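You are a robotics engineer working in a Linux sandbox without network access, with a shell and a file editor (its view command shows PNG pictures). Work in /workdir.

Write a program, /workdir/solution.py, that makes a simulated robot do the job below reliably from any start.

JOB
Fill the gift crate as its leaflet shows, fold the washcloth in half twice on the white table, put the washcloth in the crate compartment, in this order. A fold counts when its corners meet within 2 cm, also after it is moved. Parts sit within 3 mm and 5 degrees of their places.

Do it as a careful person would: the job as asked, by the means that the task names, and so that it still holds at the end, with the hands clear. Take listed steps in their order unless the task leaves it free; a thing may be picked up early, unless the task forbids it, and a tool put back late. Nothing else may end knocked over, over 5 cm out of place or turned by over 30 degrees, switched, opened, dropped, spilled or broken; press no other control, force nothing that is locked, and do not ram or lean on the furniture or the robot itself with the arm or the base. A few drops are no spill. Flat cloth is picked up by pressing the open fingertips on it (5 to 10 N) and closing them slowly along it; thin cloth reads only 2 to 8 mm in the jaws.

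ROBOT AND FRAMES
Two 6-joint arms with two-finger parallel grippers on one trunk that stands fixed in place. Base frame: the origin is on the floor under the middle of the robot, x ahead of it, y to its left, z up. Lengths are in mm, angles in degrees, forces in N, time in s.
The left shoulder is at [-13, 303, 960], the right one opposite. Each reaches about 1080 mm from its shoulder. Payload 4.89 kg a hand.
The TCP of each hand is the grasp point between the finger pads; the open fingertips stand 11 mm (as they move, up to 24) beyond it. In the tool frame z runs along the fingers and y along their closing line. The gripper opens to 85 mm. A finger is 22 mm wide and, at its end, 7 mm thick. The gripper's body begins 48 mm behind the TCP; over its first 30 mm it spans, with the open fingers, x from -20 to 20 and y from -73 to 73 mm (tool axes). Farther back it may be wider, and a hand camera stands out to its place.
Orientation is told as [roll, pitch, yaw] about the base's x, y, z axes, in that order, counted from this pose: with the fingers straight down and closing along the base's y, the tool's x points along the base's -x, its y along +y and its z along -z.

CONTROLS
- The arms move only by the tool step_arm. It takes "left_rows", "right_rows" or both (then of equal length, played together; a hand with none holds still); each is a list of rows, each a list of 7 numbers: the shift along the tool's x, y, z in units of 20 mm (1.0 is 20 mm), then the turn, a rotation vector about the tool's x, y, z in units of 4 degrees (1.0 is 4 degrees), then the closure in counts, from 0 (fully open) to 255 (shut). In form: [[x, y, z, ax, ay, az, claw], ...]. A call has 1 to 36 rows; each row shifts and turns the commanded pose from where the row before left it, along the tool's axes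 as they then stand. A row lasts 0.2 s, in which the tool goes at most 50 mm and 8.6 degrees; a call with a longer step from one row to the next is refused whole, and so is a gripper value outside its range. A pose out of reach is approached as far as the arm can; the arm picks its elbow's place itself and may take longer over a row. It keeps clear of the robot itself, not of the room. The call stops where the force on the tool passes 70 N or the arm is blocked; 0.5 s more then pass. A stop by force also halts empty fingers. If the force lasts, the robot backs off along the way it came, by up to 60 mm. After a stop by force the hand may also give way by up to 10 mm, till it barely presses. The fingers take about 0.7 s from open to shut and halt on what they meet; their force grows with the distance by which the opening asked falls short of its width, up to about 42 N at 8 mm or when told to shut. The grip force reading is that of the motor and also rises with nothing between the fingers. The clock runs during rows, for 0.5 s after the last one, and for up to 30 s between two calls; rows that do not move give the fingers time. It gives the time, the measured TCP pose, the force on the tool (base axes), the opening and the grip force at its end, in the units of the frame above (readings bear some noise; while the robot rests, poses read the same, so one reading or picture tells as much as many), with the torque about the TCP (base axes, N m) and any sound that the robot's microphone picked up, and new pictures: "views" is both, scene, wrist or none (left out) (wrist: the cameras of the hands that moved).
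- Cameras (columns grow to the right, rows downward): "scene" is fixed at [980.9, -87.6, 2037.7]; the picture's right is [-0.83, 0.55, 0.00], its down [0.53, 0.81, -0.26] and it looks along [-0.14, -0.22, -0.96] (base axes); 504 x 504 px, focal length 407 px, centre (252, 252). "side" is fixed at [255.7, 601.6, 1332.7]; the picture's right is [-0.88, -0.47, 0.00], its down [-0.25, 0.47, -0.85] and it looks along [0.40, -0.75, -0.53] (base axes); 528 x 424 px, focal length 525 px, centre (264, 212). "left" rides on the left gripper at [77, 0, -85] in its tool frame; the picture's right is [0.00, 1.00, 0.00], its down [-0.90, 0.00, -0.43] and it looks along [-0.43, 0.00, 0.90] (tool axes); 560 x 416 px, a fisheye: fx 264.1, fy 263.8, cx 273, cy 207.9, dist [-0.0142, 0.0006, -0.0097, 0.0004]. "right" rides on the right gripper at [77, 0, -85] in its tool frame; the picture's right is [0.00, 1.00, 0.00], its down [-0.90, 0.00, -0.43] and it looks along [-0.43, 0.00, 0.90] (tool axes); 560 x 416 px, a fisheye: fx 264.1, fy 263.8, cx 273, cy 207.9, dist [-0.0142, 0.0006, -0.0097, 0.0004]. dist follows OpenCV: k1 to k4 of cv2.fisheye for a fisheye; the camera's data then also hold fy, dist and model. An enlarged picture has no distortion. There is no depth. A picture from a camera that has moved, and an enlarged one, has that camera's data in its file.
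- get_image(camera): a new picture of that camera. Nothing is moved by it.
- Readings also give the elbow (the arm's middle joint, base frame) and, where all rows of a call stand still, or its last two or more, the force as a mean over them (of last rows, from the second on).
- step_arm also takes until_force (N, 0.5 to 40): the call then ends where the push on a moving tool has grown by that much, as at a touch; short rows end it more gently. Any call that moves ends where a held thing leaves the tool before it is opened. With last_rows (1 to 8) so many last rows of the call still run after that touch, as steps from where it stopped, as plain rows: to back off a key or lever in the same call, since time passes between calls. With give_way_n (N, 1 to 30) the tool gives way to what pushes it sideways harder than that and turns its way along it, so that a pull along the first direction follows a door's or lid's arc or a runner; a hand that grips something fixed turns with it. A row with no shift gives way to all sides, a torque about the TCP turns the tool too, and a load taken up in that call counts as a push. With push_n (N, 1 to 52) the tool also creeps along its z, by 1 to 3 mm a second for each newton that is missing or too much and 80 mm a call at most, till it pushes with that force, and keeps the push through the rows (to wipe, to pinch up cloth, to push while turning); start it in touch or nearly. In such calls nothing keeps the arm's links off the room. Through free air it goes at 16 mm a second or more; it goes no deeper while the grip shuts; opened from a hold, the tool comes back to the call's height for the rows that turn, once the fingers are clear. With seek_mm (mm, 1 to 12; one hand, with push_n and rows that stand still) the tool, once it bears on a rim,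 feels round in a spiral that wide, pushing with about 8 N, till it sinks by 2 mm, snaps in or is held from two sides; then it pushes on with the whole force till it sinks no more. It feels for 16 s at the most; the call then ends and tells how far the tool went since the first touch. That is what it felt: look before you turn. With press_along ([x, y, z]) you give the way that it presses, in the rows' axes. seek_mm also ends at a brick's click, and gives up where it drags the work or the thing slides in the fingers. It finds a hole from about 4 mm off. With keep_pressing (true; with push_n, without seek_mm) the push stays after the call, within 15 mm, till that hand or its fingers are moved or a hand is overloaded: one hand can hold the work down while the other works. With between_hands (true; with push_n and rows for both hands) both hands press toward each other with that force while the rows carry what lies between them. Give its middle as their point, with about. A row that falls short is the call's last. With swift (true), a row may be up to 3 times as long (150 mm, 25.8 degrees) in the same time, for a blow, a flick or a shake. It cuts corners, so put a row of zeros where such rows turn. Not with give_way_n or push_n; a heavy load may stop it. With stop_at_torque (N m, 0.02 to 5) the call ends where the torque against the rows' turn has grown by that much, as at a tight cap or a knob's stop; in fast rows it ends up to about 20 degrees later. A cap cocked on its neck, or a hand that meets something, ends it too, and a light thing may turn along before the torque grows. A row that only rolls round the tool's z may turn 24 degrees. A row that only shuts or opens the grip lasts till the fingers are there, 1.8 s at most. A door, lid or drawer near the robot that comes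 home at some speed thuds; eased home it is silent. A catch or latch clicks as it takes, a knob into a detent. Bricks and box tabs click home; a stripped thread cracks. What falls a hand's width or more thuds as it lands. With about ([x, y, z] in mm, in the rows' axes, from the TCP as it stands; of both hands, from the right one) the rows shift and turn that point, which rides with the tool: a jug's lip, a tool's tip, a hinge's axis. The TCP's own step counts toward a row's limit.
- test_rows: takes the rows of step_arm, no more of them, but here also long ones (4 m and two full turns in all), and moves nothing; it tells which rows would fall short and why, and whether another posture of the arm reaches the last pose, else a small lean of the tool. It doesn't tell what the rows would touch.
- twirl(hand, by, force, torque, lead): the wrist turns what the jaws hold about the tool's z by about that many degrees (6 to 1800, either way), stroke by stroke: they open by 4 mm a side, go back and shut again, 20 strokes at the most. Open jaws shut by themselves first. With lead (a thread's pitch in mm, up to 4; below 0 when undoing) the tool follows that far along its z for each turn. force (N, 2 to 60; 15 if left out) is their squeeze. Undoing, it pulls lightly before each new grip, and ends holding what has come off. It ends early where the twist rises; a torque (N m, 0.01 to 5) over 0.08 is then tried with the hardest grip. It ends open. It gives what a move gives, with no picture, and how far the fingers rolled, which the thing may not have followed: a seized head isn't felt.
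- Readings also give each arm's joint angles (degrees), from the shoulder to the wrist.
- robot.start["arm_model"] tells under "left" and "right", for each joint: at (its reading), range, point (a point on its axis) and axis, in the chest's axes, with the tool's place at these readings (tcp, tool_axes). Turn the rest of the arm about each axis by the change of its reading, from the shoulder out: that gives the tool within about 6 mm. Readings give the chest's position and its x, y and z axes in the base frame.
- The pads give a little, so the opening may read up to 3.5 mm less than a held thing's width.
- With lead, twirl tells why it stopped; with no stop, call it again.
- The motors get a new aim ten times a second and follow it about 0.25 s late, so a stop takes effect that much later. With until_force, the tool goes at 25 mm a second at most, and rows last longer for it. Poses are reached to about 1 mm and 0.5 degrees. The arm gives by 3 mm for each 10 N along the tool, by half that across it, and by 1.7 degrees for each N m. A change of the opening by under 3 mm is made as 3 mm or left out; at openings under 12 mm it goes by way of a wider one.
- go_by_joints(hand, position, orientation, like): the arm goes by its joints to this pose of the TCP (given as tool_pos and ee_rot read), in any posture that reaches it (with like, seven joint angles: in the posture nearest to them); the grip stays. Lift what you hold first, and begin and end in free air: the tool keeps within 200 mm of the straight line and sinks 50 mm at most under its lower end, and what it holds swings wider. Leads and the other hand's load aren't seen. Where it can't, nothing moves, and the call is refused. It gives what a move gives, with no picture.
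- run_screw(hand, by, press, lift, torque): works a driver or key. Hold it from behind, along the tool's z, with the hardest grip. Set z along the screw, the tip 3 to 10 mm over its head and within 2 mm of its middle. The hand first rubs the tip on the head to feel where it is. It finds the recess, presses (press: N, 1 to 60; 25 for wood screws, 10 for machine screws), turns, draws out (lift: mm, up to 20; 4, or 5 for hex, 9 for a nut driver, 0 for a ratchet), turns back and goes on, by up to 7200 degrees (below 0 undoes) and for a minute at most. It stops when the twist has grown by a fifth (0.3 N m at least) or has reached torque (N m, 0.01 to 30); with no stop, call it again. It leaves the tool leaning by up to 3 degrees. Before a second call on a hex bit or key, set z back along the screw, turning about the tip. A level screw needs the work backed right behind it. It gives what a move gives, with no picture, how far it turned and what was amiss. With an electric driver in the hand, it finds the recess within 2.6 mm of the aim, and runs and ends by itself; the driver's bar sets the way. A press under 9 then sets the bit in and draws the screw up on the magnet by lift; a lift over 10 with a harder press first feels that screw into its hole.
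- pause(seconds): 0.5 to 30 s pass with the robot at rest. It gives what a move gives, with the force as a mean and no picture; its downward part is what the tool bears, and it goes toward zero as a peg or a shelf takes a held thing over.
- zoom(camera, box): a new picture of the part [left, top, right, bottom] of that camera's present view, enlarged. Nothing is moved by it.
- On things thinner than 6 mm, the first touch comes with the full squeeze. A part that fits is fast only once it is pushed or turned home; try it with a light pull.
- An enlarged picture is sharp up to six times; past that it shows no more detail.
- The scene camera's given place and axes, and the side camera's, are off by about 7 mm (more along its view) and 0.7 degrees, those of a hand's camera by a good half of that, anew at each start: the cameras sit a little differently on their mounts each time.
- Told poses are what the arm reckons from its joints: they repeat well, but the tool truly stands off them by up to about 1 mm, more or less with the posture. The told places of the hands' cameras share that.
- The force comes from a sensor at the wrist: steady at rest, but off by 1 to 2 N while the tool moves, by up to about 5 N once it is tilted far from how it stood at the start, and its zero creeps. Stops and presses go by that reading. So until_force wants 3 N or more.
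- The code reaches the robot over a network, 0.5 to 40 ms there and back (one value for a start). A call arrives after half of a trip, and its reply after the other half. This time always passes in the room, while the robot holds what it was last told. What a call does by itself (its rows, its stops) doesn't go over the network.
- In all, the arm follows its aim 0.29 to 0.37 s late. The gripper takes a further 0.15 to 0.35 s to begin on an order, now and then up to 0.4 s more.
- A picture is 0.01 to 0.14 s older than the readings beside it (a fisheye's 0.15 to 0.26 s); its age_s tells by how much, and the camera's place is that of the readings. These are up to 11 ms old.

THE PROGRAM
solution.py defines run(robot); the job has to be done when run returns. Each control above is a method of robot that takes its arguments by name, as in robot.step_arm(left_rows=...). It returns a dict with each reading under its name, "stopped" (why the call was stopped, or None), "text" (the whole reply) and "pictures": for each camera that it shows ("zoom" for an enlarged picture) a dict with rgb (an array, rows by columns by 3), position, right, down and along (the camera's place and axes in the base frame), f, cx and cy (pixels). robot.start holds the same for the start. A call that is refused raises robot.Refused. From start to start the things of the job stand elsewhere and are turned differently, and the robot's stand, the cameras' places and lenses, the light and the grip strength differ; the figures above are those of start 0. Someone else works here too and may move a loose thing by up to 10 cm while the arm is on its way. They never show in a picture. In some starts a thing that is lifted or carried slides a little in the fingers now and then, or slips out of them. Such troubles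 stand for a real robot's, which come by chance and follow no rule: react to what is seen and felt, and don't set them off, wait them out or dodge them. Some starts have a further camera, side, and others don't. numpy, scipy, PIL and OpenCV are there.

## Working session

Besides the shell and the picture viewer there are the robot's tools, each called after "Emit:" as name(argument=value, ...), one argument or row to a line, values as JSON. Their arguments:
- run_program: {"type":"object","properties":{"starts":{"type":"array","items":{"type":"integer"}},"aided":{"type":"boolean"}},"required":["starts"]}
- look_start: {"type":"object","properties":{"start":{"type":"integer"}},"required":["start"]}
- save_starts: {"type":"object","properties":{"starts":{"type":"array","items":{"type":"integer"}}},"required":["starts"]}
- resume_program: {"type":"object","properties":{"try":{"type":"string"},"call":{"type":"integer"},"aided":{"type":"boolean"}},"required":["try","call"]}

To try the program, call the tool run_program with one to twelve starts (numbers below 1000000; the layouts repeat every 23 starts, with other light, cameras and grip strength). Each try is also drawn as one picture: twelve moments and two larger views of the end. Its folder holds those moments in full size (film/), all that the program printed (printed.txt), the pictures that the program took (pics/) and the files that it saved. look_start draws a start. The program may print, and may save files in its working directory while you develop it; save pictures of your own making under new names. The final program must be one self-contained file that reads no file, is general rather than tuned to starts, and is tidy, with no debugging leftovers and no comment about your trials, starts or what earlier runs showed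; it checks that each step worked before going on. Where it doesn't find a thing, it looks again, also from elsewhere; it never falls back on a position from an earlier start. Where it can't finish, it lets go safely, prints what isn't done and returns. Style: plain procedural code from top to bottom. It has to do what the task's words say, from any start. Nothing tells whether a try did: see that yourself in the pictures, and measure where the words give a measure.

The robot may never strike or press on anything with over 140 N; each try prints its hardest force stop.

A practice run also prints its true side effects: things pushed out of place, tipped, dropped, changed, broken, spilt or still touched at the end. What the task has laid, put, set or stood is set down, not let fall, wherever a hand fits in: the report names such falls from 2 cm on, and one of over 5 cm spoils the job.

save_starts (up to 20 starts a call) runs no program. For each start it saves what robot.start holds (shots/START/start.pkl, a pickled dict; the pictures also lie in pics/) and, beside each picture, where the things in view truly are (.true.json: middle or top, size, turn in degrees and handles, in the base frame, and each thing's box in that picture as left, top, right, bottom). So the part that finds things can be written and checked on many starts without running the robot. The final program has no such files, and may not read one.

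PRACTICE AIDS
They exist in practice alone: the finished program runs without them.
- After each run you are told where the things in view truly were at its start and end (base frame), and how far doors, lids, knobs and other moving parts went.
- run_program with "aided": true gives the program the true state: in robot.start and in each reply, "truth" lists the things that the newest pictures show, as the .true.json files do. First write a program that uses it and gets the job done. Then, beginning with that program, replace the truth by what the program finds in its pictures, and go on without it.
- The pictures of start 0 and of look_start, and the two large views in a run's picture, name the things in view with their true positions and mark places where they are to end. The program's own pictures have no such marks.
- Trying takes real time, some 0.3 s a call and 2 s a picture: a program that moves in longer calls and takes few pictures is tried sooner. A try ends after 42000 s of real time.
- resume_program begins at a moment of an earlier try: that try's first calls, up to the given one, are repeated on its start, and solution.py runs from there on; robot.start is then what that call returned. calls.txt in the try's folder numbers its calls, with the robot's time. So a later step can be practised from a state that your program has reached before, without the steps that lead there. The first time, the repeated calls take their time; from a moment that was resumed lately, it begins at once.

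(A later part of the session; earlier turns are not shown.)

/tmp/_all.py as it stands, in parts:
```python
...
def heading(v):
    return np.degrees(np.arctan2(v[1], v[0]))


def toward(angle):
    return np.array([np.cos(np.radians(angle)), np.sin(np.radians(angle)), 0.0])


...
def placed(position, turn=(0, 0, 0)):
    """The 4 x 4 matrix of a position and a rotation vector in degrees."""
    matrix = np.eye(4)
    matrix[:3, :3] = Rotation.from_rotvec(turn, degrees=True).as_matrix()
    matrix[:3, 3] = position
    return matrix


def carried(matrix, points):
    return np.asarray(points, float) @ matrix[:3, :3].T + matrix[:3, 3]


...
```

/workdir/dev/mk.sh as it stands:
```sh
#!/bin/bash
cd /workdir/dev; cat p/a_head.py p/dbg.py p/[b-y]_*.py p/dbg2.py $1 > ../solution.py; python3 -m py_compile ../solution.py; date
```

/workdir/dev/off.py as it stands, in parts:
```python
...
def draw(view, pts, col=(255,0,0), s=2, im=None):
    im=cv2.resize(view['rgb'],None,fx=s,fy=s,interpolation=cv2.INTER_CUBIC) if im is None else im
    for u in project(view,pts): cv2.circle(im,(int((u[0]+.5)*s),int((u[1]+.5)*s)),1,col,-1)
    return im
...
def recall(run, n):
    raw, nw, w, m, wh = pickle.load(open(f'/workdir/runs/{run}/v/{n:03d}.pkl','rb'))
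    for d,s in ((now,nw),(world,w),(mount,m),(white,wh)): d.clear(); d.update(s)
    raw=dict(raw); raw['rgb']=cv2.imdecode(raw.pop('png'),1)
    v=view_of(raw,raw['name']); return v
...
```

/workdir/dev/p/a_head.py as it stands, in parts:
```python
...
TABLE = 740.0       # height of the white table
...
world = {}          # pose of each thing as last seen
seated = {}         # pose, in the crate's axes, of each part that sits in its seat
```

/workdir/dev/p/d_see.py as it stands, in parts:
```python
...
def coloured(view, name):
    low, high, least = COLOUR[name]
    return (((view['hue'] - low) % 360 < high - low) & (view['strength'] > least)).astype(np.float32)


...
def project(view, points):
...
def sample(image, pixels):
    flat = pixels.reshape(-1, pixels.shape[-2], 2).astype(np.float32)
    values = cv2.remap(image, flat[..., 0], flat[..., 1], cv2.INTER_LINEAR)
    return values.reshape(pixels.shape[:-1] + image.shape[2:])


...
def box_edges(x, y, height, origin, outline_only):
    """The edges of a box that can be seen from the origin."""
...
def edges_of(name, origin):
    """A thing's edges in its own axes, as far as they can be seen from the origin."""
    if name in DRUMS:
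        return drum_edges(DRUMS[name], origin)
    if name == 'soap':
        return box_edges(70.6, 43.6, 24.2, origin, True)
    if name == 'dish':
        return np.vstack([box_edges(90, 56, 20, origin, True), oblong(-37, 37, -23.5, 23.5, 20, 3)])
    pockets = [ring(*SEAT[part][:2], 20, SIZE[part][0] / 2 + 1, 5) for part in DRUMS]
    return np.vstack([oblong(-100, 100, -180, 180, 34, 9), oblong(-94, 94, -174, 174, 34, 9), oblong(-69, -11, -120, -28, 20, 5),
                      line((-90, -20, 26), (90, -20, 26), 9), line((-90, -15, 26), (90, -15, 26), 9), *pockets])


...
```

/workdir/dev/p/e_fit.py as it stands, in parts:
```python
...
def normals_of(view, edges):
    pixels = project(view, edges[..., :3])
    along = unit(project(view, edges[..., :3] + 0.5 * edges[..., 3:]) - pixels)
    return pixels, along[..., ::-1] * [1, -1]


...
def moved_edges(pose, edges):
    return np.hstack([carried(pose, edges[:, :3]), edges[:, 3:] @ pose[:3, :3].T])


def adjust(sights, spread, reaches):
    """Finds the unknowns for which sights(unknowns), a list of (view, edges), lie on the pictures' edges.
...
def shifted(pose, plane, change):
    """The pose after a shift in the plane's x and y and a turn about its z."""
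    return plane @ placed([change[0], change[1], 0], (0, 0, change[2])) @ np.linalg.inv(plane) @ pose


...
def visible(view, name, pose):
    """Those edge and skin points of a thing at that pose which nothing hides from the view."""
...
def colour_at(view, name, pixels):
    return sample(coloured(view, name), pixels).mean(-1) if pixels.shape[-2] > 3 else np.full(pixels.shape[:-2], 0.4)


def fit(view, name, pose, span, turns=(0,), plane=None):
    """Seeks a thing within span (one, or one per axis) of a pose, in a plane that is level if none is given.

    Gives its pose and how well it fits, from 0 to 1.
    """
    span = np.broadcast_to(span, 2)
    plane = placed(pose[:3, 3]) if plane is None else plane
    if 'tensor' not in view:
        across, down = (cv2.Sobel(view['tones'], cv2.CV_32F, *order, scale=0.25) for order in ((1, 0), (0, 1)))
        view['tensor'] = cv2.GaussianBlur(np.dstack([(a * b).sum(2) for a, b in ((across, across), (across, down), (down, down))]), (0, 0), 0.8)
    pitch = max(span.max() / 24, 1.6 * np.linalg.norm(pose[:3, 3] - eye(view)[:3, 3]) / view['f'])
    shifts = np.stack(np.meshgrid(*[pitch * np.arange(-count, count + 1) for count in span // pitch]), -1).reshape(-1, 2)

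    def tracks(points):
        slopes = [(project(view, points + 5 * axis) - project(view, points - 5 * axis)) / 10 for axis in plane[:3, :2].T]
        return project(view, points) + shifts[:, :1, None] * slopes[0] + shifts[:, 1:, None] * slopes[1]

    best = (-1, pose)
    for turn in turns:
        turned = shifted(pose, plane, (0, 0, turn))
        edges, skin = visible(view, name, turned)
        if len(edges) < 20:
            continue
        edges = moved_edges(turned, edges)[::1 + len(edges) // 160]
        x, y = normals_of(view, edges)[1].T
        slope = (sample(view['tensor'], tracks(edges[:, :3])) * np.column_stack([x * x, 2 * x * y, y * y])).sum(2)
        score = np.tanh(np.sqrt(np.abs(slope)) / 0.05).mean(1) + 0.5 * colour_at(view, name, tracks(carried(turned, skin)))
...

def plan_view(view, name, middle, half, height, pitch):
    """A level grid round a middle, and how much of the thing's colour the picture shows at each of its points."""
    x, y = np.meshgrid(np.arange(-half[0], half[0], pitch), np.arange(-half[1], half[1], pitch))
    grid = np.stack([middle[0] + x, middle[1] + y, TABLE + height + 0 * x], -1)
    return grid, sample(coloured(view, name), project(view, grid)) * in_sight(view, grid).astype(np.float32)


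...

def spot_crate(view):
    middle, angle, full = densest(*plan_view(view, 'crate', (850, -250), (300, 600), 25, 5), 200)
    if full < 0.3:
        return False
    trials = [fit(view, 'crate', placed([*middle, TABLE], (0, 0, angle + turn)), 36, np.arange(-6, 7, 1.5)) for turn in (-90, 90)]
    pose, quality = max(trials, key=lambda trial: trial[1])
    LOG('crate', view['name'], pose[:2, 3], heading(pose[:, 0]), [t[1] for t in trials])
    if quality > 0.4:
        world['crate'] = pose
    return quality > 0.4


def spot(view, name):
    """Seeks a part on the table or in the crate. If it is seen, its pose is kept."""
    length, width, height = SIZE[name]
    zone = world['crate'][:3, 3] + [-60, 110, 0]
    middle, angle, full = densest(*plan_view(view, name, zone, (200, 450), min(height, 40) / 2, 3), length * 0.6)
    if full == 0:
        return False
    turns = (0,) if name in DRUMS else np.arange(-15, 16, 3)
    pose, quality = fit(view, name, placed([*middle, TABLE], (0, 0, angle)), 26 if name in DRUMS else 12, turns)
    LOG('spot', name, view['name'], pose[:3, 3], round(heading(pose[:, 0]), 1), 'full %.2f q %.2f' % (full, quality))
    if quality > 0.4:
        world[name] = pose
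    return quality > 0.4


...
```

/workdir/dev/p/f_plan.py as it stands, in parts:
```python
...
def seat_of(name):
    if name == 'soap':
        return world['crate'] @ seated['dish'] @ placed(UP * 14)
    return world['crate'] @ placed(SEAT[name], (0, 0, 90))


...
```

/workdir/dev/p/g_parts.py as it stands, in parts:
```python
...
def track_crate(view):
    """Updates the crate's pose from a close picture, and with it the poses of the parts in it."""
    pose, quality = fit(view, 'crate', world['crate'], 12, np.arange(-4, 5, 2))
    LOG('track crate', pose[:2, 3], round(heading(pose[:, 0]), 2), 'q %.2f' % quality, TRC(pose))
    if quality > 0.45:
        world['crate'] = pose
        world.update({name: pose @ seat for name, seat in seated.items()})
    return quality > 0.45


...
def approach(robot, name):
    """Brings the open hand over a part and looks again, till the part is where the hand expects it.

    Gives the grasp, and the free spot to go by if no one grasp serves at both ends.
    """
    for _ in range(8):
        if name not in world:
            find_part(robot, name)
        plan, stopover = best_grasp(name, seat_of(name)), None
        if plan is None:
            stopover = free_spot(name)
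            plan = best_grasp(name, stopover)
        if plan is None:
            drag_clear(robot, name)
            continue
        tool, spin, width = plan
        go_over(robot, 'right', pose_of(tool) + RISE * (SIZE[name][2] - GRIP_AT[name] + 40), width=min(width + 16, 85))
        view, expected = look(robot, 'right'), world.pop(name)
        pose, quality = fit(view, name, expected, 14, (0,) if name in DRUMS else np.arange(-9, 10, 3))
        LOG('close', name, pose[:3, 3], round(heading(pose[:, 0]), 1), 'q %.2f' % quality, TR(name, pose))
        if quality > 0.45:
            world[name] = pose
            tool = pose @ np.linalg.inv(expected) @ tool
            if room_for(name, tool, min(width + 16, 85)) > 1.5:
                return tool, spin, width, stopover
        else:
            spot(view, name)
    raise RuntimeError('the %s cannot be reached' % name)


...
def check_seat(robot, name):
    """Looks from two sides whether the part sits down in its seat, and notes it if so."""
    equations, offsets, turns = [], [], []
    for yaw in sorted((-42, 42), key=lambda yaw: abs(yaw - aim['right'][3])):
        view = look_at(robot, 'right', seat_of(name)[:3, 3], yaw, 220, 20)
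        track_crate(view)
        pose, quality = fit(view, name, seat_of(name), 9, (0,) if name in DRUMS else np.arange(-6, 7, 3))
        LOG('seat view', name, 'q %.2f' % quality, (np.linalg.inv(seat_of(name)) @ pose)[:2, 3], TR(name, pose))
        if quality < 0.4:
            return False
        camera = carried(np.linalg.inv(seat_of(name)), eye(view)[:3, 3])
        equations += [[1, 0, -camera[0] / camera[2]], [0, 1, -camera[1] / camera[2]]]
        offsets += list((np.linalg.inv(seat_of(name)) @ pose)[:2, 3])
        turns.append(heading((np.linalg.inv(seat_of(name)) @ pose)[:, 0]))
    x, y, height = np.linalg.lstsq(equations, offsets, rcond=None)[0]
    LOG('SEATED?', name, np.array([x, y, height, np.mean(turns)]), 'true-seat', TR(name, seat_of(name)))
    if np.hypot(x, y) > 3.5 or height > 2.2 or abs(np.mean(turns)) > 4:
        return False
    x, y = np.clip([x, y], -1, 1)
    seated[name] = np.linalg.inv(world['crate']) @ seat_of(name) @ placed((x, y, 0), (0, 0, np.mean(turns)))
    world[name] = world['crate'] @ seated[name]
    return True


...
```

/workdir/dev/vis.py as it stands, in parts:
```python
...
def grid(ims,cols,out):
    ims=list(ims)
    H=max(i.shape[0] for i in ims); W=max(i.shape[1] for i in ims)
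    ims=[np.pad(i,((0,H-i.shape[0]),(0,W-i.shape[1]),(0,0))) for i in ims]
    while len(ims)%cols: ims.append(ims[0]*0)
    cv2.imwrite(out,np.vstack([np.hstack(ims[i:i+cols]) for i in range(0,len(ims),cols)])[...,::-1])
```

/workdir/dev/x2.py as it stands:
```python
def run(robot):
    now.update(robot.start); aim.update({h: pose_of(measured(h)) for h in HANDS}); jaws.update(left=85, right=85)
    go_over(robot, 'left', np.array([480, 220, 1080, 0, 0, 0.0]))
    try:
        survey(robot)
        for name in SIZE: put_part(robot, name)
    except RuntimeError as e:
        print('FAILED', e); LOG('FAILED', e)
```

```bash
cd /workdir/dev; grep -n "look" ../runs/011_start1/log.txt | sed -n 8,11p; cat > /tmp/t.py <<'E'
exec(open('/workdir/dev/off.py').read())
ims=[]
for k in (2,6,8):
    v=recall(f'011_start{k}',1); im=v['rgb'].copy(); m=coloured(v,'crate')>0; im[m]=im[m]*0.5+np.array([127,0,0]); ims.append(im[:416,:])
    print(white)
v=recall('011_start2',2); im=v['rgb'].copy(); m=coloured(v,'crate')>0; im[m]=im[m]*0.5+np.array([127,0,0]); ims.append(im)
for n in (9,10):
    v=recall('011_start1',n); e,s=visible(v,'dish',seat_of('dish')); ims.append(draw(v,carried(seat_of('dish'),e[:,:3]))[200:616,280:840])
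grid(ims,3,'/tmp/a.png')
E
python3 /tmp/t.py
```

```text
33:34.1 look 8 right
45:47.0 look 9 right
49:51.2 look 10 right
54:54.4 look 11 right
{'scene': array([184.02, 182.81, 178.2 ], dtype=float32)}
{'scene': array([224.88, 225.49, 223.02], dtype=float32)}
{'scene': array([171.72, 170.1 , 165.68], dtype=float32)}
```

View /tmp/a.png

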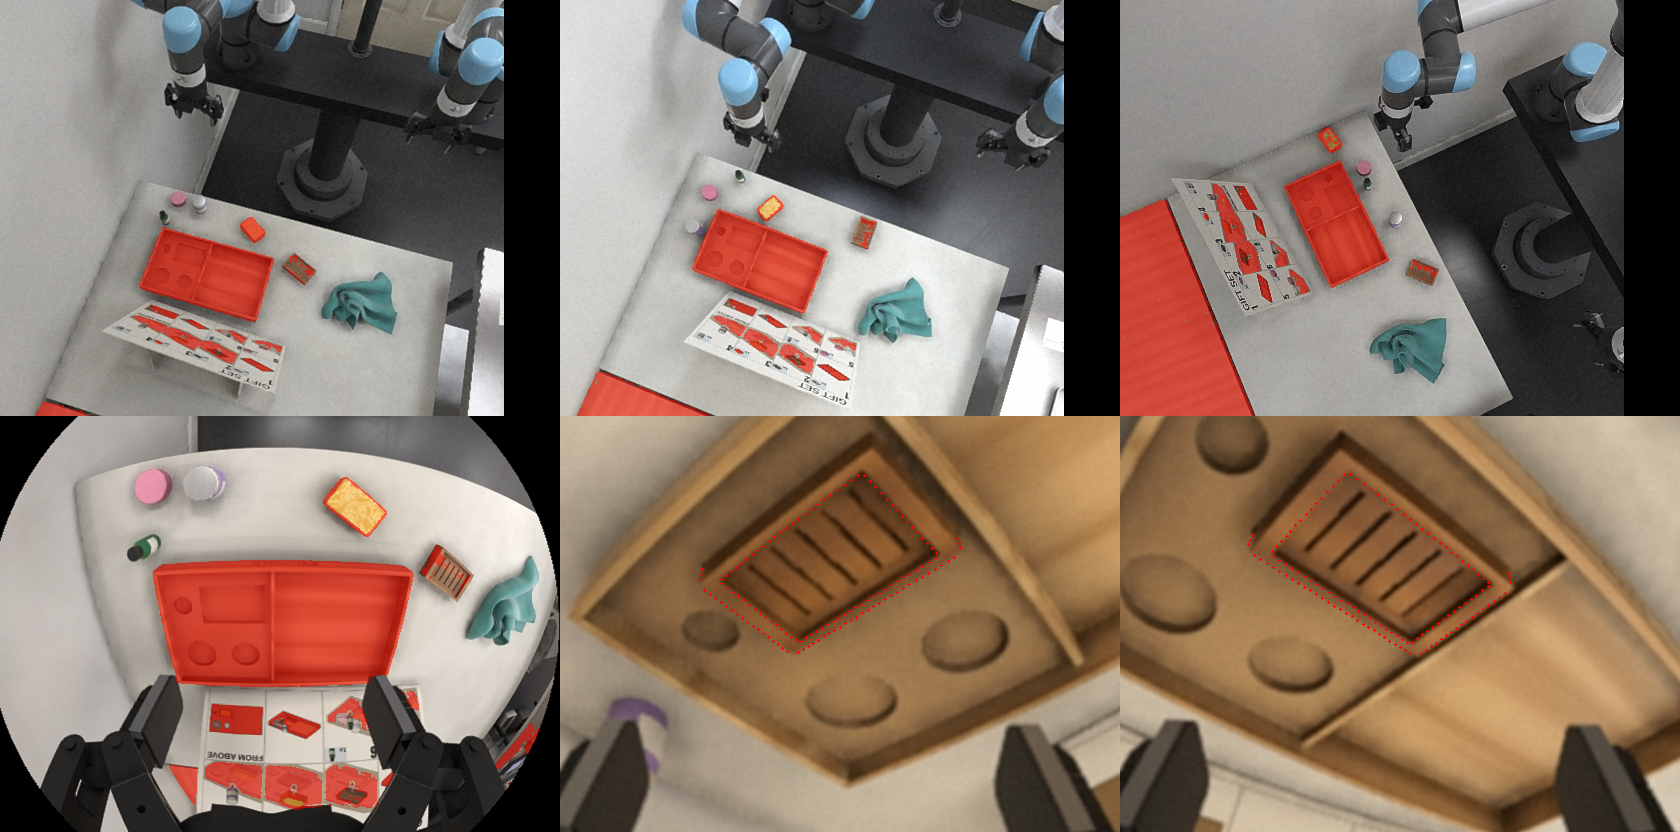

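```bash
cd /workdir/dev; python3 - <<'E'
def sub(f,a,b,cnt=1):
    s=open(f).read(); assert a in s,(f,a); open(f,'w').write(s.replace(a,b) if cnt==0 else s.replace(a,b,cnt))
s=open('p/e_fit.py').read()
a=s.index("def spot_crate(view):"); b=s.index("def spot(view, name):")
s=s[:a]+'''def spot_crate(view):
    """Seeks a patch of the crate's colour and size anywhere on the table. If it is the crate, its pose is kept."""
    grid, share = plan_view(view, 'crate', (850, -250), (360, 600), 25, 5)
    cells = 5 * np.moveaxis(np.mgrid[-48:49, -48:49][::-1], 0, -1)
    patches = []
    for angle in range(-90, 90, 5):
        beyond = np.maximum(np.abs(cells @ toward(angle)[:2]) - 102, np.abs(cells @ toward(angle + 90)[:2]) - 182)
        score = cv2.filter2D(share, -1, np.float32(beyond < 25) * np.where(beyond < 0, 1, -1.0), borderType=cv2.BORDER_CONSTANT)
        patches.append((score.max(), angle, *grid.reshape(-1, 3)[score.argmax(), :2]))
    _, angle, x, y = max(patches)
    trials = [fit(view, 'crate', placed([x, y, TABLE], (0, 0, angle + turn)), 20, np.arange(-4.5, 5, 1.5)) for turn in (0, 180)]
    pose, quality = max(trials, key=lambda trial: trial[1])
    LOG('crate', view['name'], pose[:2, 3], heading(pose[:, 0]), [t[1] for t in trials])
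    if quality > 0.55:
        note_crate(pose)
    return quality > 0.55


'''+s[b:]
s=s.replace('''def spot_crate(view):''','''def note_crate(pose):
    world['crate'] = pose
    world.update({name: pose @ seat for name, seat in seated.items()})


def spot_crate(view):''')
open('p/e_fit.py','w').write(s)
sub('p/g_parts.py','''        world['crate'] = pose
        world.update({name: pose @ seat for name, seat in seated.items()})
''','''        note_crate(pose)
''')
sub('p/g_parts.py','"""Updates the crate\'s pose from a close picture, and with it the poses of the parts in it."""','"""Updates the crate\'s pose from a close picture."""')
sub('p/d_see.py',"box_edges(90, 56, 20, origin, True)","box_edges(90, 56, 20, origin, False)")
E
cat > /tmp/t.py <<'E'
exec(open('/workdir/dev/off.py').read())
def LOG(*a): print('   ',*a)
for k in range(12):
    v=recall(f'011_start{k}',1); print(k,end=''); spot_crate(v)
def LOG(*a): pass
import re
for k in range(12):
    run=f'011_start{k}'; L=open(f'/workdir/runs/{run}/log.txt').read().split('\n'); out=[]
    for i,l in enumerate(L):
        if 'seat view' in l:
            n=int([x for x in L[:i] if ' look ' in x][-1].split()[2]); v=recall(run,n)
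            world['crate']=fit(v,'crate',world['crate'],12,np.arange(-4,5,2))[0]
            for span in (9,):
                p,q=fit(v,'dish',seat_of('dish'),span,np.arange(-6,7,3))
                out.append('%s %.2f'%((np.linalg.inv(seat_of('dish'))@p)[:2,3].round(1),q))
    print(k,out[:4])
E
python3 /tmp/t.py | sed 's/np.float64//g'
```

```text
0    crate scene [ 884.88 -472.2 ] -1.533299368154823 [(0.6973365617433414), (0.4261501210653753)]
1    crate scene [ 879.07 -467.6 ] 0.3153697059319111 [(0.9588377723970944), (0.4891041162227603)]
2    crate scene [ 859.4  -279.31] 0.08943425854562223 [(0.8038740920096852), (0.5520581113801453)]
3    crate scene [ 867.34 -267.21] -0.3082129274305502 [(0.837772397094431), (0.5278450363196125)]
4    crate scene [ 870.76 -261.18] -0.611702539220485 [(0.8523002421307506), (0.4576271186440678)]
5    crate scene [ 921.54 -322.37] -0.33649340833132335 [(0.8498789346246973), (0.4092009685230024)]
6    crate scene [ 870.44 -284.64] -0.5911587990798393 [(0.7941888619854721), (0.4648910411622276)]
7    crate scene [ 904.65 -362.93] 1.4884298957622106 [(0.8038740920096852), (0.4939467312348668)]
8    crate scene [ 884.6  -340.99] 0.5213279392026708 [(0.9007263922518159), (0.6198547215496368)]
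9    crate scene [ 873.77 -266.58] 1.0230621900763686 [(0.8305084745762712), (0.5084745762711864)]
10    crate scene [ 885.16 -376.04] 1.0836795416120648 [(0.7990314769975787), (0.5036319612590799)]
11    crate scene [ 880.56 -368.71] 0.4586540280890383 [(0.8208232445520581), (0.5569007263922519)]
0 ['[ 0.2 -0.4] 0.98', '[ 0.2 -0.5] 0.98']
1 ['[0.5 0.4] 0.98', '[0.7 0.5] 0.97']
2 []
3 []
4 ['[-0.3  0.5] 0.97', '[0.1 5.1] 0.79']
5 ['[0.6 0.2] 0.98', '[1. 5.] 0.78']
6 []
7 ['[-0.9  0.3] 0.99', '[-0.8  5. ] 0.78']
8 []
9 ['[-0.1 -1. ] 0.98', '[ 0.1 -1. ] 0.98']
10 ['[-0.4  4.8] 0.79', '[-0.6  4.8] 0.77']
11 ['[-0.   4.7] 0.79', '[0.1 0.3] 0.98']
```

```bash
cd /workdir/dev; python3 - <<'E'
s=open('p/e_fit.py').read()
a=s.index("    best = (-1, pose)\n"); b=s.index("def plan_view(")
s=s[:a]+'''    trials = []
    for turn in turns:
        turned = shifted(pose, plane, (0, 0, turn))
        edges, skin = visible(view, name, turned)
        if len(edges) >= 20:
            edges = moved_edges(turned, edges)[::1 + len(edges) // 160]
            x, y = normals_of(view, edges)[1].T
            slope = (sample(view['tensor'], tracks(edges[:, :3])) * np.column_stack([x * x, 2 * x * y, y * y])).sum(2)
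            score = np.tanh(np.sqrt(np.abs(slope)) / 0.05).mean(1) + 0.5 * colour_at(view, name, tracks(carried(turned, skin)))
            trials.append(np.column_stack([score, shifts, np.full(len(score), turn)]))
    trials = np.vstack(trials or [np.zeros((1, 4))])
    spread = (*np.clip(span, 0.01, 3), 2 if len(turns) > 1 else 0.01)
    fits = [refine(view, name, pose, plane, spread)]
    while len(trials) and len(fits) < 4:
        best = trials[trials[:, 0].argmax(), 1:]
        fits.append(refine(view, name, shifted(pose, plane, best), plane, spread))
        trials = trials[np.linalg.norm(trials[:, 1:3] - best[:2], axis=1) > 2.5 * pitch]
    return max(fits, key=lambda each: each[1])


'''+s[b:]
s=s.replace('''def fit(view, name, pose, span''','''def refine(view, name, pose, plane, spread):
    edges, skin = visible(view, name, pose)
    if len(edges) < 20:
        return pose, 0.0
    change, share = adjust(lambda values: [(view, moved_edges(shifted(pose, plane, values), edges))], spread, (3, 2, 2))
    pose = shifted(pose, plane, change)
    return pose, share * min(1.0, 3 * colour_at(view, name, project(view, carried(pose, skin))))


def fit(view, name, pose, span''')
open('p/e_fit.py','w').write(s)
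E
time python3 /tmp/t.py | sed 's/np.float64//g' | tail -12; cat bench.py; time python3 bench.py '010*' | tail -25
```

```text
0 ['[ 0.2 -0.4] 0.98', '[ 0.2 -0.5] 0.99']
1 ['[0.5 0.4] 0.98', '[0.7 0.5] 0.97']
2 []
3 []
4 ['[-0.3  0.5] 0.97', '[0.1 0.5] 0.98']
5 ['[0.6 0.2] 0.98', '[1.  0.4] 0.96']
6 []
7 ['[-0.9  0.3] 0.99', '[-0.8  0.3] 0.98']
8 []
9 ['[-0.1 -1. ] 0.98', '[ 0.1 -1. ] 0.98']
10 ['[-0.4  0.1] 0.94', '[-0.6  0.3] 0.99']
11 ['[-0.   0.2] 0.99', '[0.1 0.3] 0.98']
exec(open('/workdir/dev/off.py').read())
rng=np.random.default_rng(0); R={}; bad=[]
for run,i,v in allviews(sys.argv[1]):
    if v['name']!='right' or 'right' not in mount or i<5: continue
    T={n:t for n in SIZE for t in now['truth'] if t['name']==TN[n]}
    for n,t in T.items(): world[n]=true_pose(t,n)
    for n,t in T.items():
        P=true_pose(t,n); u=project(v,P[:3,3]+UP*10); d=np.linalg.norm(P[:3,3]-eye(v)[:3,3])
        if t['tilt']>1 or np.linalg.norm(u-[273,170])>150 or d>420: continue
        where='table' if P[2,3]<742 else 'seat' if abs(P[2,3]-740-SEAT[n][2])<1.5 else None
        if not where: continue
        Q,q=fit(v,n,placed([*rng.uniform(-6,6,2),0])@P,14,(0,) if n in DRUMS else np.arange(-9,10,3))
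        e=Q[:2,3]-P[:2,3]; R.setdefault((n,where),[]).append([np.linalg.norm(e),q])
        if np.linalg.norm(e)>2.7 or q<0.5: bad.append((run,i,n,where,e.round(1),round(q,2),len(visible(v,n,P)[0]),int(d)))
for k,r in sorted(R.items()): r=np.array(r); print(k,len(r),'err',np.percentile(r[:,0],[50,90]),'q',np.percentile(r[:,1],[10,50]))
for b in bad: print(*b)
real	0m5.093s
user	0m5.241s
sys	0m0.048s
Traceback (most recent call last):
  File "/workdir/dev/bench.py", line 10, in <module>
    where='table' if P[2,3]<742 else 'seat' if abs(P[2,3]-740-SEAT[n][2])<1.5 else None
                                                              ~~~~^^^
KeyError: 'soap'

real	0m1.607s
user	0m1.760s
sys	0m0.048s
```

```bash
cd /workdir/dev; sed -i "s/SEAT\[n\]\[2\]/(26 if n=='soap' else 12)/" bench.py; python3 bench.py '010*' | head -12; python3 - <<'E'
def sub(f,a,b,cnt=1):
    s=open(f).read(); assert a in s,(f,a); open(f,'w').write(s.replace(a,b) if cnt==0 else s.replace(a,b,cnt))
sub('p/g_parts.py','''        if plan is None:
            drag_clear''','''        if plan is None and np.all(np.abs(carried(np.linalg.inv(world['crate']), world[name][:3, 3]))[:2] < (100, 180)):
            break
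        if plan is None:
            drag_clear''')
sub('p/g_parts.py','''abs(np.mean(turns)) > 4:
        return False''','''abs(np.mean(turns)) > 4:
        world[name] = seat_of(name) @ placed((x, y, height), (0, 0, np.mean(turns)))
        return False''')
E
./mk.sh x2.py
```

```text
('dish', 'seat') 35 err [ 1.65 10.06] q [0.46 0.79]
('dish', 'table') 5 err [0.98 1.63] q [0.94 0.99]
('jar', 'seat') 22 err [1.41 3.  ] q [0.07 0.86]
('jar', 'table') 11 err [1.53 3.42] q [0.78 0.83]
('soap', 'seat') 29 err [1.33 3.7 ] q [0.6 0.8]
('soap', 'table') 4 err [1.19 2.21] q [0.7  0.81]
('tablet', 'seat') 10 err [1.04 2.2 ] q [0.82 1.  ]
('tablet', 'table') 3 err [0.55 1.29] q [0.68 0.7 ]
('vial', 'seat') 2 err [3.89 5.77] q [0.09 0.44]
('vial', 'table') 18 err [1.18 1.85] q [0.71 0.79]
010_start1 11 dish seat [-19.2   8.6] 0.39 98 204
010_start1 19 dish seat [ 0.9 -2.5] 0.48 54 141
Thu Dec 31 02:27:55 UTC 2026
```

Emit:
run_program(
  starts=[0,1,2,3,4,5,6,7,8,9,10,11],
  aided=true,
)

```text
start 0: the program ran to its end; ended at 422 s after 327 calls; force stops 0; side effects: none; picture: runs/012_start0/film.png
truly, at the start (base frame, mm): bamboo soap dish middle [684.0, -185.0, 750.0], turned 104.0 degrees; honey soap middle [850.0, -731.0, 752.0], turned -32.0 degrees; bath salts jar middle [703.0, -341.0, 768.0], turned 4.0 degrees; pink bath tablet middle [732.0, -722.0, 752.0], turned -116.0 degrees; bath oil vial middle [708.0, -474.0, 772.0], turned 135.0 degrees; washcloth middle [859.0, -31.0, 758.0], its own corners [[918.0, 10.0, 743.0], [956.0, -85.0, 743.0], [727.0, -36.0, 743.0], [871.0, 104.0, 743.0]], 36% lying open; white table top [980.0, -272.0, 740.0], turned -90.0 degrees; crate compartment top [875.0, -388.0, 746.0], turned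 -90.0 degrees
truly, at the end (base frame, mm): bamboo soap dish middle [835.0, -540.0, 762.0], turned 90.0 degrees; honey soap middle [835.0, -539.0, 778.0], turned -89.0 degrees; bath salts jar middle [921.0, -526.0, 780.0], turned 8.0 degrees; pink bath tablet middle [920.0, -599.0, 764.0], turned -76.0 degrees; bath oil vial middle [837.0, -629.0, 781.0], turned 61.0 degrees; washcloth middle [859.0, -31.0, 758.0], its own corners [[918.0, 10.0, 743.0], [956.0, -85.0, 743.0], [727.0, -36.0, 743.0], [871.0, 104.0, 743.0]], 36% lying open; white table top [980.0, -272.0, 740.0], turned -90.0 degrees; crate compartment top [875.0, -388.0, 746.0], turned -90.0 degrees; gift crate middle [875.0, -467.0, 757.0], turned -90.0 degrees; batch card middle [790.0, 390.0, 890.0], turned -87.0 degrees; gift set leaflet middle [1169.0, -301.0, 873.0], turned -84.0 degrees
FAILED the vial is not to be seen

start 1: the program ran to its end; ended at 235 s after 196 calls; force stops 0; side effects: none; picture: runs/012_start1/film.png
truly, at the start (base frame, mm): bamboo soap dish middle [736.0, -215.0, 750.0], turned -86.0 degrees; honey soap middle [703.0, -386.0, 752.0], turned -83.0 degrees; bath salts jar middle [862.0, -731.0, 768.0], turned 65.0 degrees; pink bath tablet middle [744.0, -728.0, 752.0], turned 180.0 degrees; bath oil vial middle [688.0, -492.0, 772.0], turned 118.0 degrees; washcloth middle [779.0, 17.0, 756.0], its own corners [[854.0, 31.0, 745.0], [850.0, -79.0, 743.0], [650.0, 73.0, 743.0], [846.0, 132.0, 744.0]], 39% lying open; white table top [980.0, -272.0, 740.0], turned -90.0 degrees; crate compartment top [875.0, -388.0, 746.0], turned -90.0 degrees; gift crate middle [875.0, -467.0, 757.0], turned -90.0 degrees
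truly, at the end (base frame, mm): bamboo soap dish middle [835.0, -541.0, 762.0], turned -90.0 degrees; honey soap middle [834.0, -540.0, 778.0], turned -89.0 degrees; bath salts jar middle [920.0, -526.0, 780.0], turned 131.0 degrees; pink bath tablet middle [916.0, -598.0, 769.0], turned -142.0 degrees; bath oil vial middle [688.0, -492.0, 772.0], turned 118.0 degrees; washcloth middle [779.0, 17.0, 756.0], its own corners [[854.0, 31.0, 745.0], [850.0, -79.0, 743.0], [650.0, 73.0, 743.0], [846.0, 132.0, 744.0]], 39% lying open; white table top [980.0, -272.0, 740.0], turned -90.0 degrees; crate compartment top [875.0, -388.0, 746.0], turned -90.0 degrees; gift crate middle [875.0, -467.0, 757.0], turned -90.0 degrees; batch card middle [790.0, 390.0, 890.0], turned -87.0 degrees
FAILED the tablet cannot be reached

start 2: the program ran to its end; ended at 211 s after 155 calls; force stops 0; side effects: none; picture: runs/012_start2/film.png
truly, at the start (base frame, mm): bamboo soap dish middle [779.0, -6.0, 750.0], turned 65.0 degrees; honey soap middle [695.0, -178.0, 752.0], turned -125.0 degrees; bath salts jar middle [666.0, -364.0, 768.0], turned 46.0 degrees; pink bath tablet middle [660.0, -442.0, 752.0], turned -105.0 degrees; bath oil vial middle [741.0, -456.0, 772.0], turned 100.0 degrees; washcloth middle [834.0, 189.0, 758.0], its own corners [[918.0, 191.0, 750.0], [907.0, 99.0, 743.0], [715.0, 239.0, 743.0], [897.0, 303.0, 744.0]], 35% lying open; white table top [980.0, -72.0, 740.0], turned -90.0 degrees; crate compartment top [875.0, -188.0, 746.0], turned -90.0 degrees
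truly, at the end (base frame, mm): bamboo soap dish middle [835.0, -341.0, 762.0], turned -90.0 degrees; honey soap middle [835.0, -342.0, 778.0], turned 90.0 degrees; bath salts jar middle [921.0, -327.0, 780.0], turned 52.0 degrees; pink bath tablet middle [921.0, -399.0, 764.0], turned -2.0 degrees; bath oil vial middle [834.0, -415.0, 784.0], turned 127.0 degrees; washcloth middle [834.0, 189.0, 758.0], its own corners [[918.0, 191.0, 750.0], [907.0, 99.0, 743.0], [715.0, 239.0, 743.0], [897.0, 303.0, 744.0]], 35% lying open; white table top [980.0, -72.0, 740.0], turned -90.0 degrees; crate compartment top [875.0, -188.0, 746.0], turned -90.0 degrees; gift crate middle [875.0, -267.0, 757.0], turned -90.0 degrees; gift set leaflet middle [1103.0, -200.0, 873.0], turned -93.0 degrees

start 3: the program ran to its end; ended at 239 s after 189 calls; force stops 0; side effects: none; picture: runs/012_start3/film.png
truly, at the start (base frame, mm): bamboo soap dish middle [696.0, -9.0, 750.0], turned -51.0 degrees; honey soap middle [706.0, -205.0, 752.0], turned 1.0 degrees; bath salts jar middle [701.0, -285.0, 768.0], turned -41.0 degrees; pink bath tablet middle [784.0, -518.0, 752.0], turned -50.0 degrees; bath oil vial middle [723.0, -437.0, 772.0], turned 60.0 degrees; washcloth middle [840.0, 161.0, 756.0], its own corners [[928.0, 139.0, 743.0], [894.0, 48.0, 743.0], [711.0, 232.0, 743.0], [927.0, 267.0, 743.0]], 43% lying open; white table top [980.0, -72.0, 740.0], turned -90.0 degrees; crate compartment top [875.0, -188.0, 746.0], turned -90.0 degrees; gift crate middle [875.0, -267.0, 757.0], turned -90.0 degrees
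truly, at the end (base frame, mm): bamboo soap dish middle [835.0, -340.0, 762.0], turned -90.0 degrees; honey soap middle [834.0, -341.0, 778.0], turned 90.0 degrees; bath salts jar middle [927.0, -338.0, 778.0], turned -7.0 degrees; pink bath tablet middle [784.0, -518.0, 752.0], turned -50.0 degrees; bath oil vial middle [723.0, -437.0, 772.0], turned 60.0 degrees; washcloth middle [840.0, 161.0, 756.0], its own corners [[928.0, 139.0, 743.0], [894.0, 48.0, 743.0], [711.0, 232.0, 743.0], [927.0, 267.0, 743.0]], 43% lying open; white table top [980.0, -72.0, 740.0], turned -90.0 degrees; crate compartment top [875.0, -188.0, 746.0], turned -90.0 degrees; gift crate middle [875.0, -267.0, 757.0], turned -90.0 degrees; gift set leaflet middle [1150.0, -96.0, 873.0], turned -104.0 degrees
FAILED the jar cannot be reached

start 4: the program ran to its end; ended at 355 s after 312 calls; force stops 0; side effects: none; picture: runs/012_start4/film.png
truly, at the start (base frame, mm): bamboo soap dish middle [666.0, 27.0, 750.0], turned 88.0 degrees; honey soap middle [707.0, -218.0, 752.0], turned 119.0 degrees; bath salts jar middle [694.0, -532.0, 768.0], turned -173.0 degrees; pink bath tablet middle [710.0, -446.0, 752.0], turned -163.0 degrees; bath oil vial middle [657.0, -352.0, 772.0], turned -169.0 degrees; washcloth middle [802.0, 160.0, 758.0], its own corners [[859.0, 180.0, 743.0], [884.0, 75.0, 743.0], [663.0, 187.0, 744.0], [857.0, 279.0, 744.0]], 40% lying open; white table top [980.0, -72.0, 740.0], turned -90.0 degrees; crate compartment top [875.0, -188.0, 746.0], turned -90.0 degrees; gift crate middle [875.0, -267.0, 757.0], turned -90.0 degrees
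truly, at the end (base frame, mm): bamboo soap dish middle [834.0, -341.0, 762.0], turned -90.0 degrees; honey soap middle [835.0, -341.0, 778.0], turned -90.0 degrees; bath salts jar middle [922.0, -327.0, 784.0], turned -113.0 degrees; pink bath tablet middle [710.0, -446.0, 752.0], turned -163.0 degrees; bath oil vial middle [657.0, -352.0, 772.0], turned -169.0 degrees; washcloth middle [802.0, 160.0, 758.0], its own corners [[859.0, 180.0, 743.0], [884.0, 75.0, 743.0], [663.0, 187.0, 744.0], [857.0, 279.0, 744.0]], 40% lying open; white table top [980.0, -72.0, 740.0], turned -90.0 degrees; crate compartment top [875.0, -188.0, 746.0], turned -90.0 degrees; gift crate middle [875.0, -267.0, 757.0], turned -90.0 degrees
FAILED the jar cannot be reached

start 5: the program ran to its end; ended at 250 s after 205 calls; force stops 0; side effects: none; picture: runs/012_start5/film.png
truly, at the start (base frame, mm): bamboo soap dish middle [764.0, -178.0, 750.0], turned -118.0 degrees; honey soap middle [771.0, -320.0, 752.0], turned -83.0 degrees; bath salts jar middle [773.0, -431.0, 768.0], turned 150.0 degrees; pink bath tablet middle [834.0, -576.0, 752.0], turned -141.0 degrees; bath oil vial middle [705.0, -284.0, 772.0], turned 5.0 degrees; washcloth middle [844.0, 84.0, 757.0], its own corners [[926.0, 101.0, 743.0], [926.0, -1.0, 743.0], [718.0, 132.0, 743.0], [895.0, 196.0, 744.0]], 36% lying open; white table top [1030.0, -122.0, 740.0], turned -90.0 degrees; crate compartment top [925.0, -238.0, 746.0], turned -90.0 degrees; gift crate middle [925.0, -317.0, 757.0], turned -90.0 degrees
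truly, at the end (base frame, mm): bamboo soap dish middle [885.0, -391.0, 762.0], turned 91.0 degrees; honey soap middle [886.0, -390.0, 778.0], turned -89.0 degrees; bath salts jar middle [970.0, -377.0, 780.0], turned 151.0 degrees; pink bath tablet middle [970.0, -449.0, 764.0], turned -145.0 degrees; bath oil vial middle [884.0, -464.0, 784.0], turned -86.0 degrees; washcloth middle [844.0, 84.0, 757.0], its own corners [[926.0, 101.0, 743.0], [926.0, -1.0, 743.0], [718.0, 132.0, 743.0], [895.0, 196.0, 744.0]], 36% lying open; white table top [1030.0, -122.0, 740.0], turned -90.0 degrees; crate compartment top [925.0, -237.0, 746.0], turned -90.0 degrees; gift crate middle [925.0, -317.0, 757.0], turned -90.0 degrees; gift set leaflet middle [1190.0, -287.0, 873.0], turned -86.0 degrees

start 6: the program ran to its end; ended at 295 s after 248 calls; force stops 0; side effects: none; picture: runs/012_start6/film.png
truly, at the start (base frame, mm): bamboo soap dish middle [680.0, -5.0, 750.0], turned 1.0 degrees; honey soap middle [712.0, -303.0, 752.0], turned 154.0 degrees; bath salts jar middle [856.0, -491.0, 768.0], turned -9.0 degrees; pink bath tablet middle [734.0, -497.0, 752.0], turned 13.0 degrees; bath oil vial middle [656.0, -426.0, 772.0], turned 33.0 degrees; washcloth middle [884.0, 158.0, 760.0], its own corners [[962.0, 188.0, 743.0], [973.0, 87.0, 743.0], [755.0, 180.0, 743.0], [905.0, 290.0, 743.0]], 35% lying open; white table top [980.0, -72.0, 740.0], turned -90.0 degrees; crate compartment top [875.0, -188.0, 746.0], turned -90.0 degrees; gift crate middle [875.0, -267.0, 757.0], turned -90.0 degrees
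truly, at the end (base frame, mm): bamboo soap dish middle [834.0, -341.0, 762.0], turned -90.0 degrees; honey soap middle [835.0, -340.0, 778.0], turned 90.0 degrees; bath salts jar middle [920.0, -327.0, 780.0], turned 44.0 degrees; pink bath tablet middle [921.0, -399.0, 764.0], turned 47.0 degrees; bath oil vial middle [836.0, -429.0, 781.0], turned -13.0 degrees; washcloth middle [884.0, 158.0, 760.0], its own corners [[962.0, 188.0, 743.0], [973.0, 87.0, 743.0], [755.0, 180.0, 743.0], [905.0, 290.0, 743.0]], 35% lying open; white table top [980.0, -72.0, 740.0], turned -90.0 degrees; crate compartment top [875.0, -187.0, 746.0], turned -90.0 degrees; gift crate middle [875.0, -267.0, 757.0], turned -90.0 degrees; gift set leaflet middle [1091.0, -113.0, 873.0], turned -90.0 degrees
FAILED the vial cannot be reached

start 7: the program ran to its end; ended at 217 s after 174 calls; force stops 0; side effects: none; picture: runs/012_start7/film.png
truly, at the start (base frame, mm): bamboo soap dish middle [710.0, -274.0, 750.0], turned -67.0 degrees; honey soap middle [707.0, -393.0, 752.0], turned 112.0 degrees; bath salts jar middle [705.0, -115.0, 768.0], turned 9.0 degrees; pink bath tablet middle [909.0, -632.0, 752.0], turned -88.0 degrees; bath oil vial middle [679.0, -479.0, 772.0], turned -107.0 degrees; washcloth middle [850.0, 43.0, 757.0], its own corners [[935.0, 75.0, 744.0], [955.0, -14.0, 743.0], [706.0, 34.0, 743.0], [869.0, 176.0, 744.0]], 42% lying open; white table top [980.0, -172.0, 740.0], turned -90.0 degrees; crate compartment top [875.0, -288.0, 746.0], turned -90.0 degrees; gift crate middle [875.0, -367.0, 757.0], turned -90.0 degrees
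truly, at the end (base frame, mm): bamboo soap dish middle [834.0, -441.0, 762.0], turned -90.0 degrees; honey soap middle [834.0, -440.0, 778.0], turned -90.0 degrees; bath salts jar middle [920.0, -427.0, 780.0], turned 5.0 degrees; pink bath tablet middle [915.0, -499.0, 769.0], turned -15.0 degrees; bath oil vial middle [679.0, -479.0, 772.0], turned -107.0 degrees; washcloth middle [850.0, 43.0, 757.0], its own corners [[935.0, 75.0, 744.0], [955.0, -14.0, 743.0], [706.0, 34.0, 743.0], [869.0, 176.0, 744.0]], 42% lying open; white table top [980.0, -172.0, 740.0], turned -90.0 degrees; crate compartment top [875.0, -288.0, 746.0], turned -90.0 degrees; gift crate middle [875.0, -367.0, 757.0], turned -90.0 degrees; gift set leaflet middle [1148.0, -398.0, 873.0], turned -93.0 degrees
FAILED the tablet cannot be reached

start 8: the program ran to its end; ended at 244 s after 201 calls; force stops 0; side effects: none; picture: runs/012_start8/film.png
truly, at the start (base frame, mm): bamboo soap dish middle [696.0, -109.0, 750.0], turned 131.0 degrees; honey soap middle [775.0, -635.0, 752.0], turned -77.0 degrees; bath salts jar middle [702.0, -294.0, 768.0], turned -76.0 degrees; pink bath tablet middle [715.0, -498.0, 752.0], turned -92.0 degrees; bath oil vial middle [730.0, -439.0, 772.0], turned -80.0 degrees; washcloth middle [835.0, 79.0, 757.0], its own corners [[912.0, 131.0, 746.0], [951.0, 40.0, 743.0], [694.0, 50.0, 743.0], [818.0, 208.0, 744.0]], 39% lying open; white table top [980.0, -172.0, 740.0], turned -90.0 degrees; crate compartment top [875.0, -288.0, 746.0], turned -90.0 degrees; gift crate middle [875.0, -367.0, 757.0], turned -90.0 degrees
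truly, at the end (base frame, mm): bamboo soap dish middle [836.0, -442.0, 762.0], turned 90.0 degrees; honey soap middle [836.0, -443.0, 778.0], turned -90.0 degrees; bath salts jar middle [920.0, -427.0, 780.0], turned -76.0 degrees; pink bath tablet middle [920.0, -498.0, 764.0], turned -153.0 degrees; bath oil vial middle [835.0, -514.0, 784.0], turned -152.0 degrees; washcloth middle [835.0, 79.0, 757.0], its own corners [[912.0, 131.0, 746.0], [951.0, 40.0, 743.0], [694.0, 50.0, 743.0], [818.0, 208.0, 744.0]], 39% lying open; white table top [980.0, -172.0, 740.0], turned -90.0 degrees; crate compartment top [875.0, -288.0, 746.0], turned -90.0 degrees; gift crate middle [875.0, -367.0, 757.0], turned -90.0 degrees; gift set leaflet middle [1148.0, -397.0, 873.0], turned -85.0 degrees

start 9: the program ran to its end; ended at 259 s after 204 calls; force stops 0; side effects: none; picture: runs/012_start9/film.png
truly, at the start (base frame, mm): bamboo soap dish middle [702.0, 44.0, 750.0], turned -117.0 degrees; honey soap middle [708.0, -312.0, 752.0], turned -123.0 degrees; bath salts jar middle [814.0, -505.0, 768.0], turned -148.0 degrees; pink bath tablet middle [689.0, -520.0, 752.0], turned 158.0 degrees; bath oil vial middle [721.0, -440.0, 772.0], turned 78.0 degrees; washcloth middle [865.0, 165.0, 758.0], its own corners [[941.0, 203.0, 743.0], [966.0, 128.0, 751.0], [731.0, 161.0, 744.0], [889.0, 283.0, 744.0]], 35% lying open; white table top [980.0, -72.0, 740.0], turned -90.0 degrees; crate compartment top [875.0, -188.0, 746.0], turned -90.0 degrees; gift crate middle [875.0, -267.0, 757.0], turned -90.0 degrees
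truly, at the end (base frame, mm): bamboo soap dish middle [834.0, -341.0, 762.0], turned 90.0 degrees; honey soap middle [834.0, -341.0, 778.0], turned 90.0 degrees; bath salts jar middle [921.0, -327.0, 780.0], turned -80.0 degrees; pink bath tablet middle [919.0, -399.0, 764.0], turned -124.0 degrees; bath oil vial middle [834.0, -414.0, 784.0], turned 29.0 degrees; washcloth middle [865.0, 165.0, 758.0], its own corners [[941.0, 203.0, 743.0], [966.0, 128.0, 751.0], [731.0, 161.0, 744.0], [889.0, 283.0, 744.0]], 35% lying open; white table top [980.0, -72.0, 740.0], turned -90.0 degrees; crate compartment top [875.0, -188.0, 746.0], turned -90.0 degrees; gift crate middle [874.0, -267.0, 757.0], turned -90.0 degrees; gift set leaflet middle [1170.0, -187.0, 873.0], turned -83.0 degrees

start 10: the program ran to its end; ended at 232 s after 169 calls; force stops 0; side effects: none; picture: runs/012_start10/film.png
truly, at the start (base frame, mm): bamboo soap dish middle [747.0, -120.0, 750.0], turned 70.0 degrees; honey soap middle [697.0, -323.0, 752.0], turned -118.0 degrees; bath salts jar middle [713.0, -663.0, 768.0], turned 114.0 degrees; pink bath tablet middle [681.0, -581.0, 752.0], turned -63.0 degrees; bath oil vial middle [711.0, -515.0, 772.0], turned -73.0 degrees; washcloth middle [888.0, 36.0, 758.0], its own corners [[974.0, 62.0, 747.0], [992.0, -8.0, 754.0], [752.0, 20.0, 744.0], [916.0, 152.0, 744.0]], 36% lying open; white table top [980.0, -172.0, 740.0], turned -90.0 degrees; crate compartment top [875.0, -288.0, 746.0], turned -90.0 degrees; batch card middle [790.0, 490.0, 890.0], turned -87.0 degrees
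truly, at the end (base frame, mm): bamboo soap dish middle [835.0, -441.0, 762.0], turned 90.0 degrees; honey soap middle [835.0, -441.0, 778.0], turned -90.0 degrees; bath salts jar middle [921.0, -427.0, 780.0], turned 119.0 degrees; pink bath tablet middle [920.0, -500.0, 764.0], turned 34.0 degrees; bath oil vial middle [833.0, -515.0, 784.0], turned -1.0 degrees; washcloth middle [888.0, 36.0, 758.0], its own corners [[974.0, 62.0, 747.0], [992.0, -8.0, 754.0], [752.0, 20.0, 744.0], [916.0, 152.0, 744.0]], 36% lying open; white table top [980.0, -172.0, 740.0], turned -90.0 degrees; crate compartment top [875.0, -288.0, 746.0], turned -90.0 degrees; gift crate middle [875.0, -367.0, 757.0], turned -90.0 degrees; gift set leaflet middle [1150.0, -219.0, 873.0], turned -76.0 degrees

start 11: the program ran to its end; ended at 251 s after 199 calls; force stops 0; side effects: none; picture: runs/012_start11/film.png
truly, at the start (base frame, mm): bamboo soap dish middle [712.0, -161.0, 750.0], turned 60.0 degrees; honey soap middle [726.0, -348.0, 752.0], turned 85.0 degrees; bath salts jar middle [710.0, -457.0, 768.0], turned 15.0 degrees; pink bath tablet middle [644.0, -447.0, 752.0], turned 179.0 degrees; bath oil vial middle [720.0, -634.0, 772.0], turned 53.0 degrees; washcloth middle [864.0, 34.0, 757.0], its own corners [[938.0, 84.0, 743.0], [978.0, -5.0, 743.0], [736.0, 22.0, 743.0], [834.0, 168.0, 743.0]], 37% lying open; white table top [980.0, -172.0, 740.0], turned -90.0 degrees; crate compartment top [875.0, -288.0, 746.0], turned -90.0 degrees; gift crate middle [875.0, -367.0, 757.0], turned -90.0 degrees
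truly, at the end (base frame, mm): bamboo soap dish middle [834.0, -441.0, 762.0], turned 90.0 degrees; honey soap middle [834.0, -441.0, 778.0], turned 90.0 degrees; bath salts jar middle [920.0, -427.0, 780.0], turned 10.0 degrees; pink bath tablet middle [921.0, -500.0, 764.0], turned 154.0 degrees; bath oil vial middle [846.0, -529.0, 781.0], turned 29.0 degrees; washcloth middle [864.0, 34.0, 757.0], its own corners [[938.0, 84.0, 743.0], [978.0, -5.0, 743.0], [736.0, 22.0, 743.0], [834.0, 168.0, 743.0]], 37% lying open; white table top [980.0, -172.0, 740.0], turned -90.0 degrees; crate compartment top [875.0, -288.0, 746.0], turned -90.0 degrees; gift crate middle [875.0, -367.0, 757.0], turned -90.0 degrees
FAILED the vial cannot be reached
```

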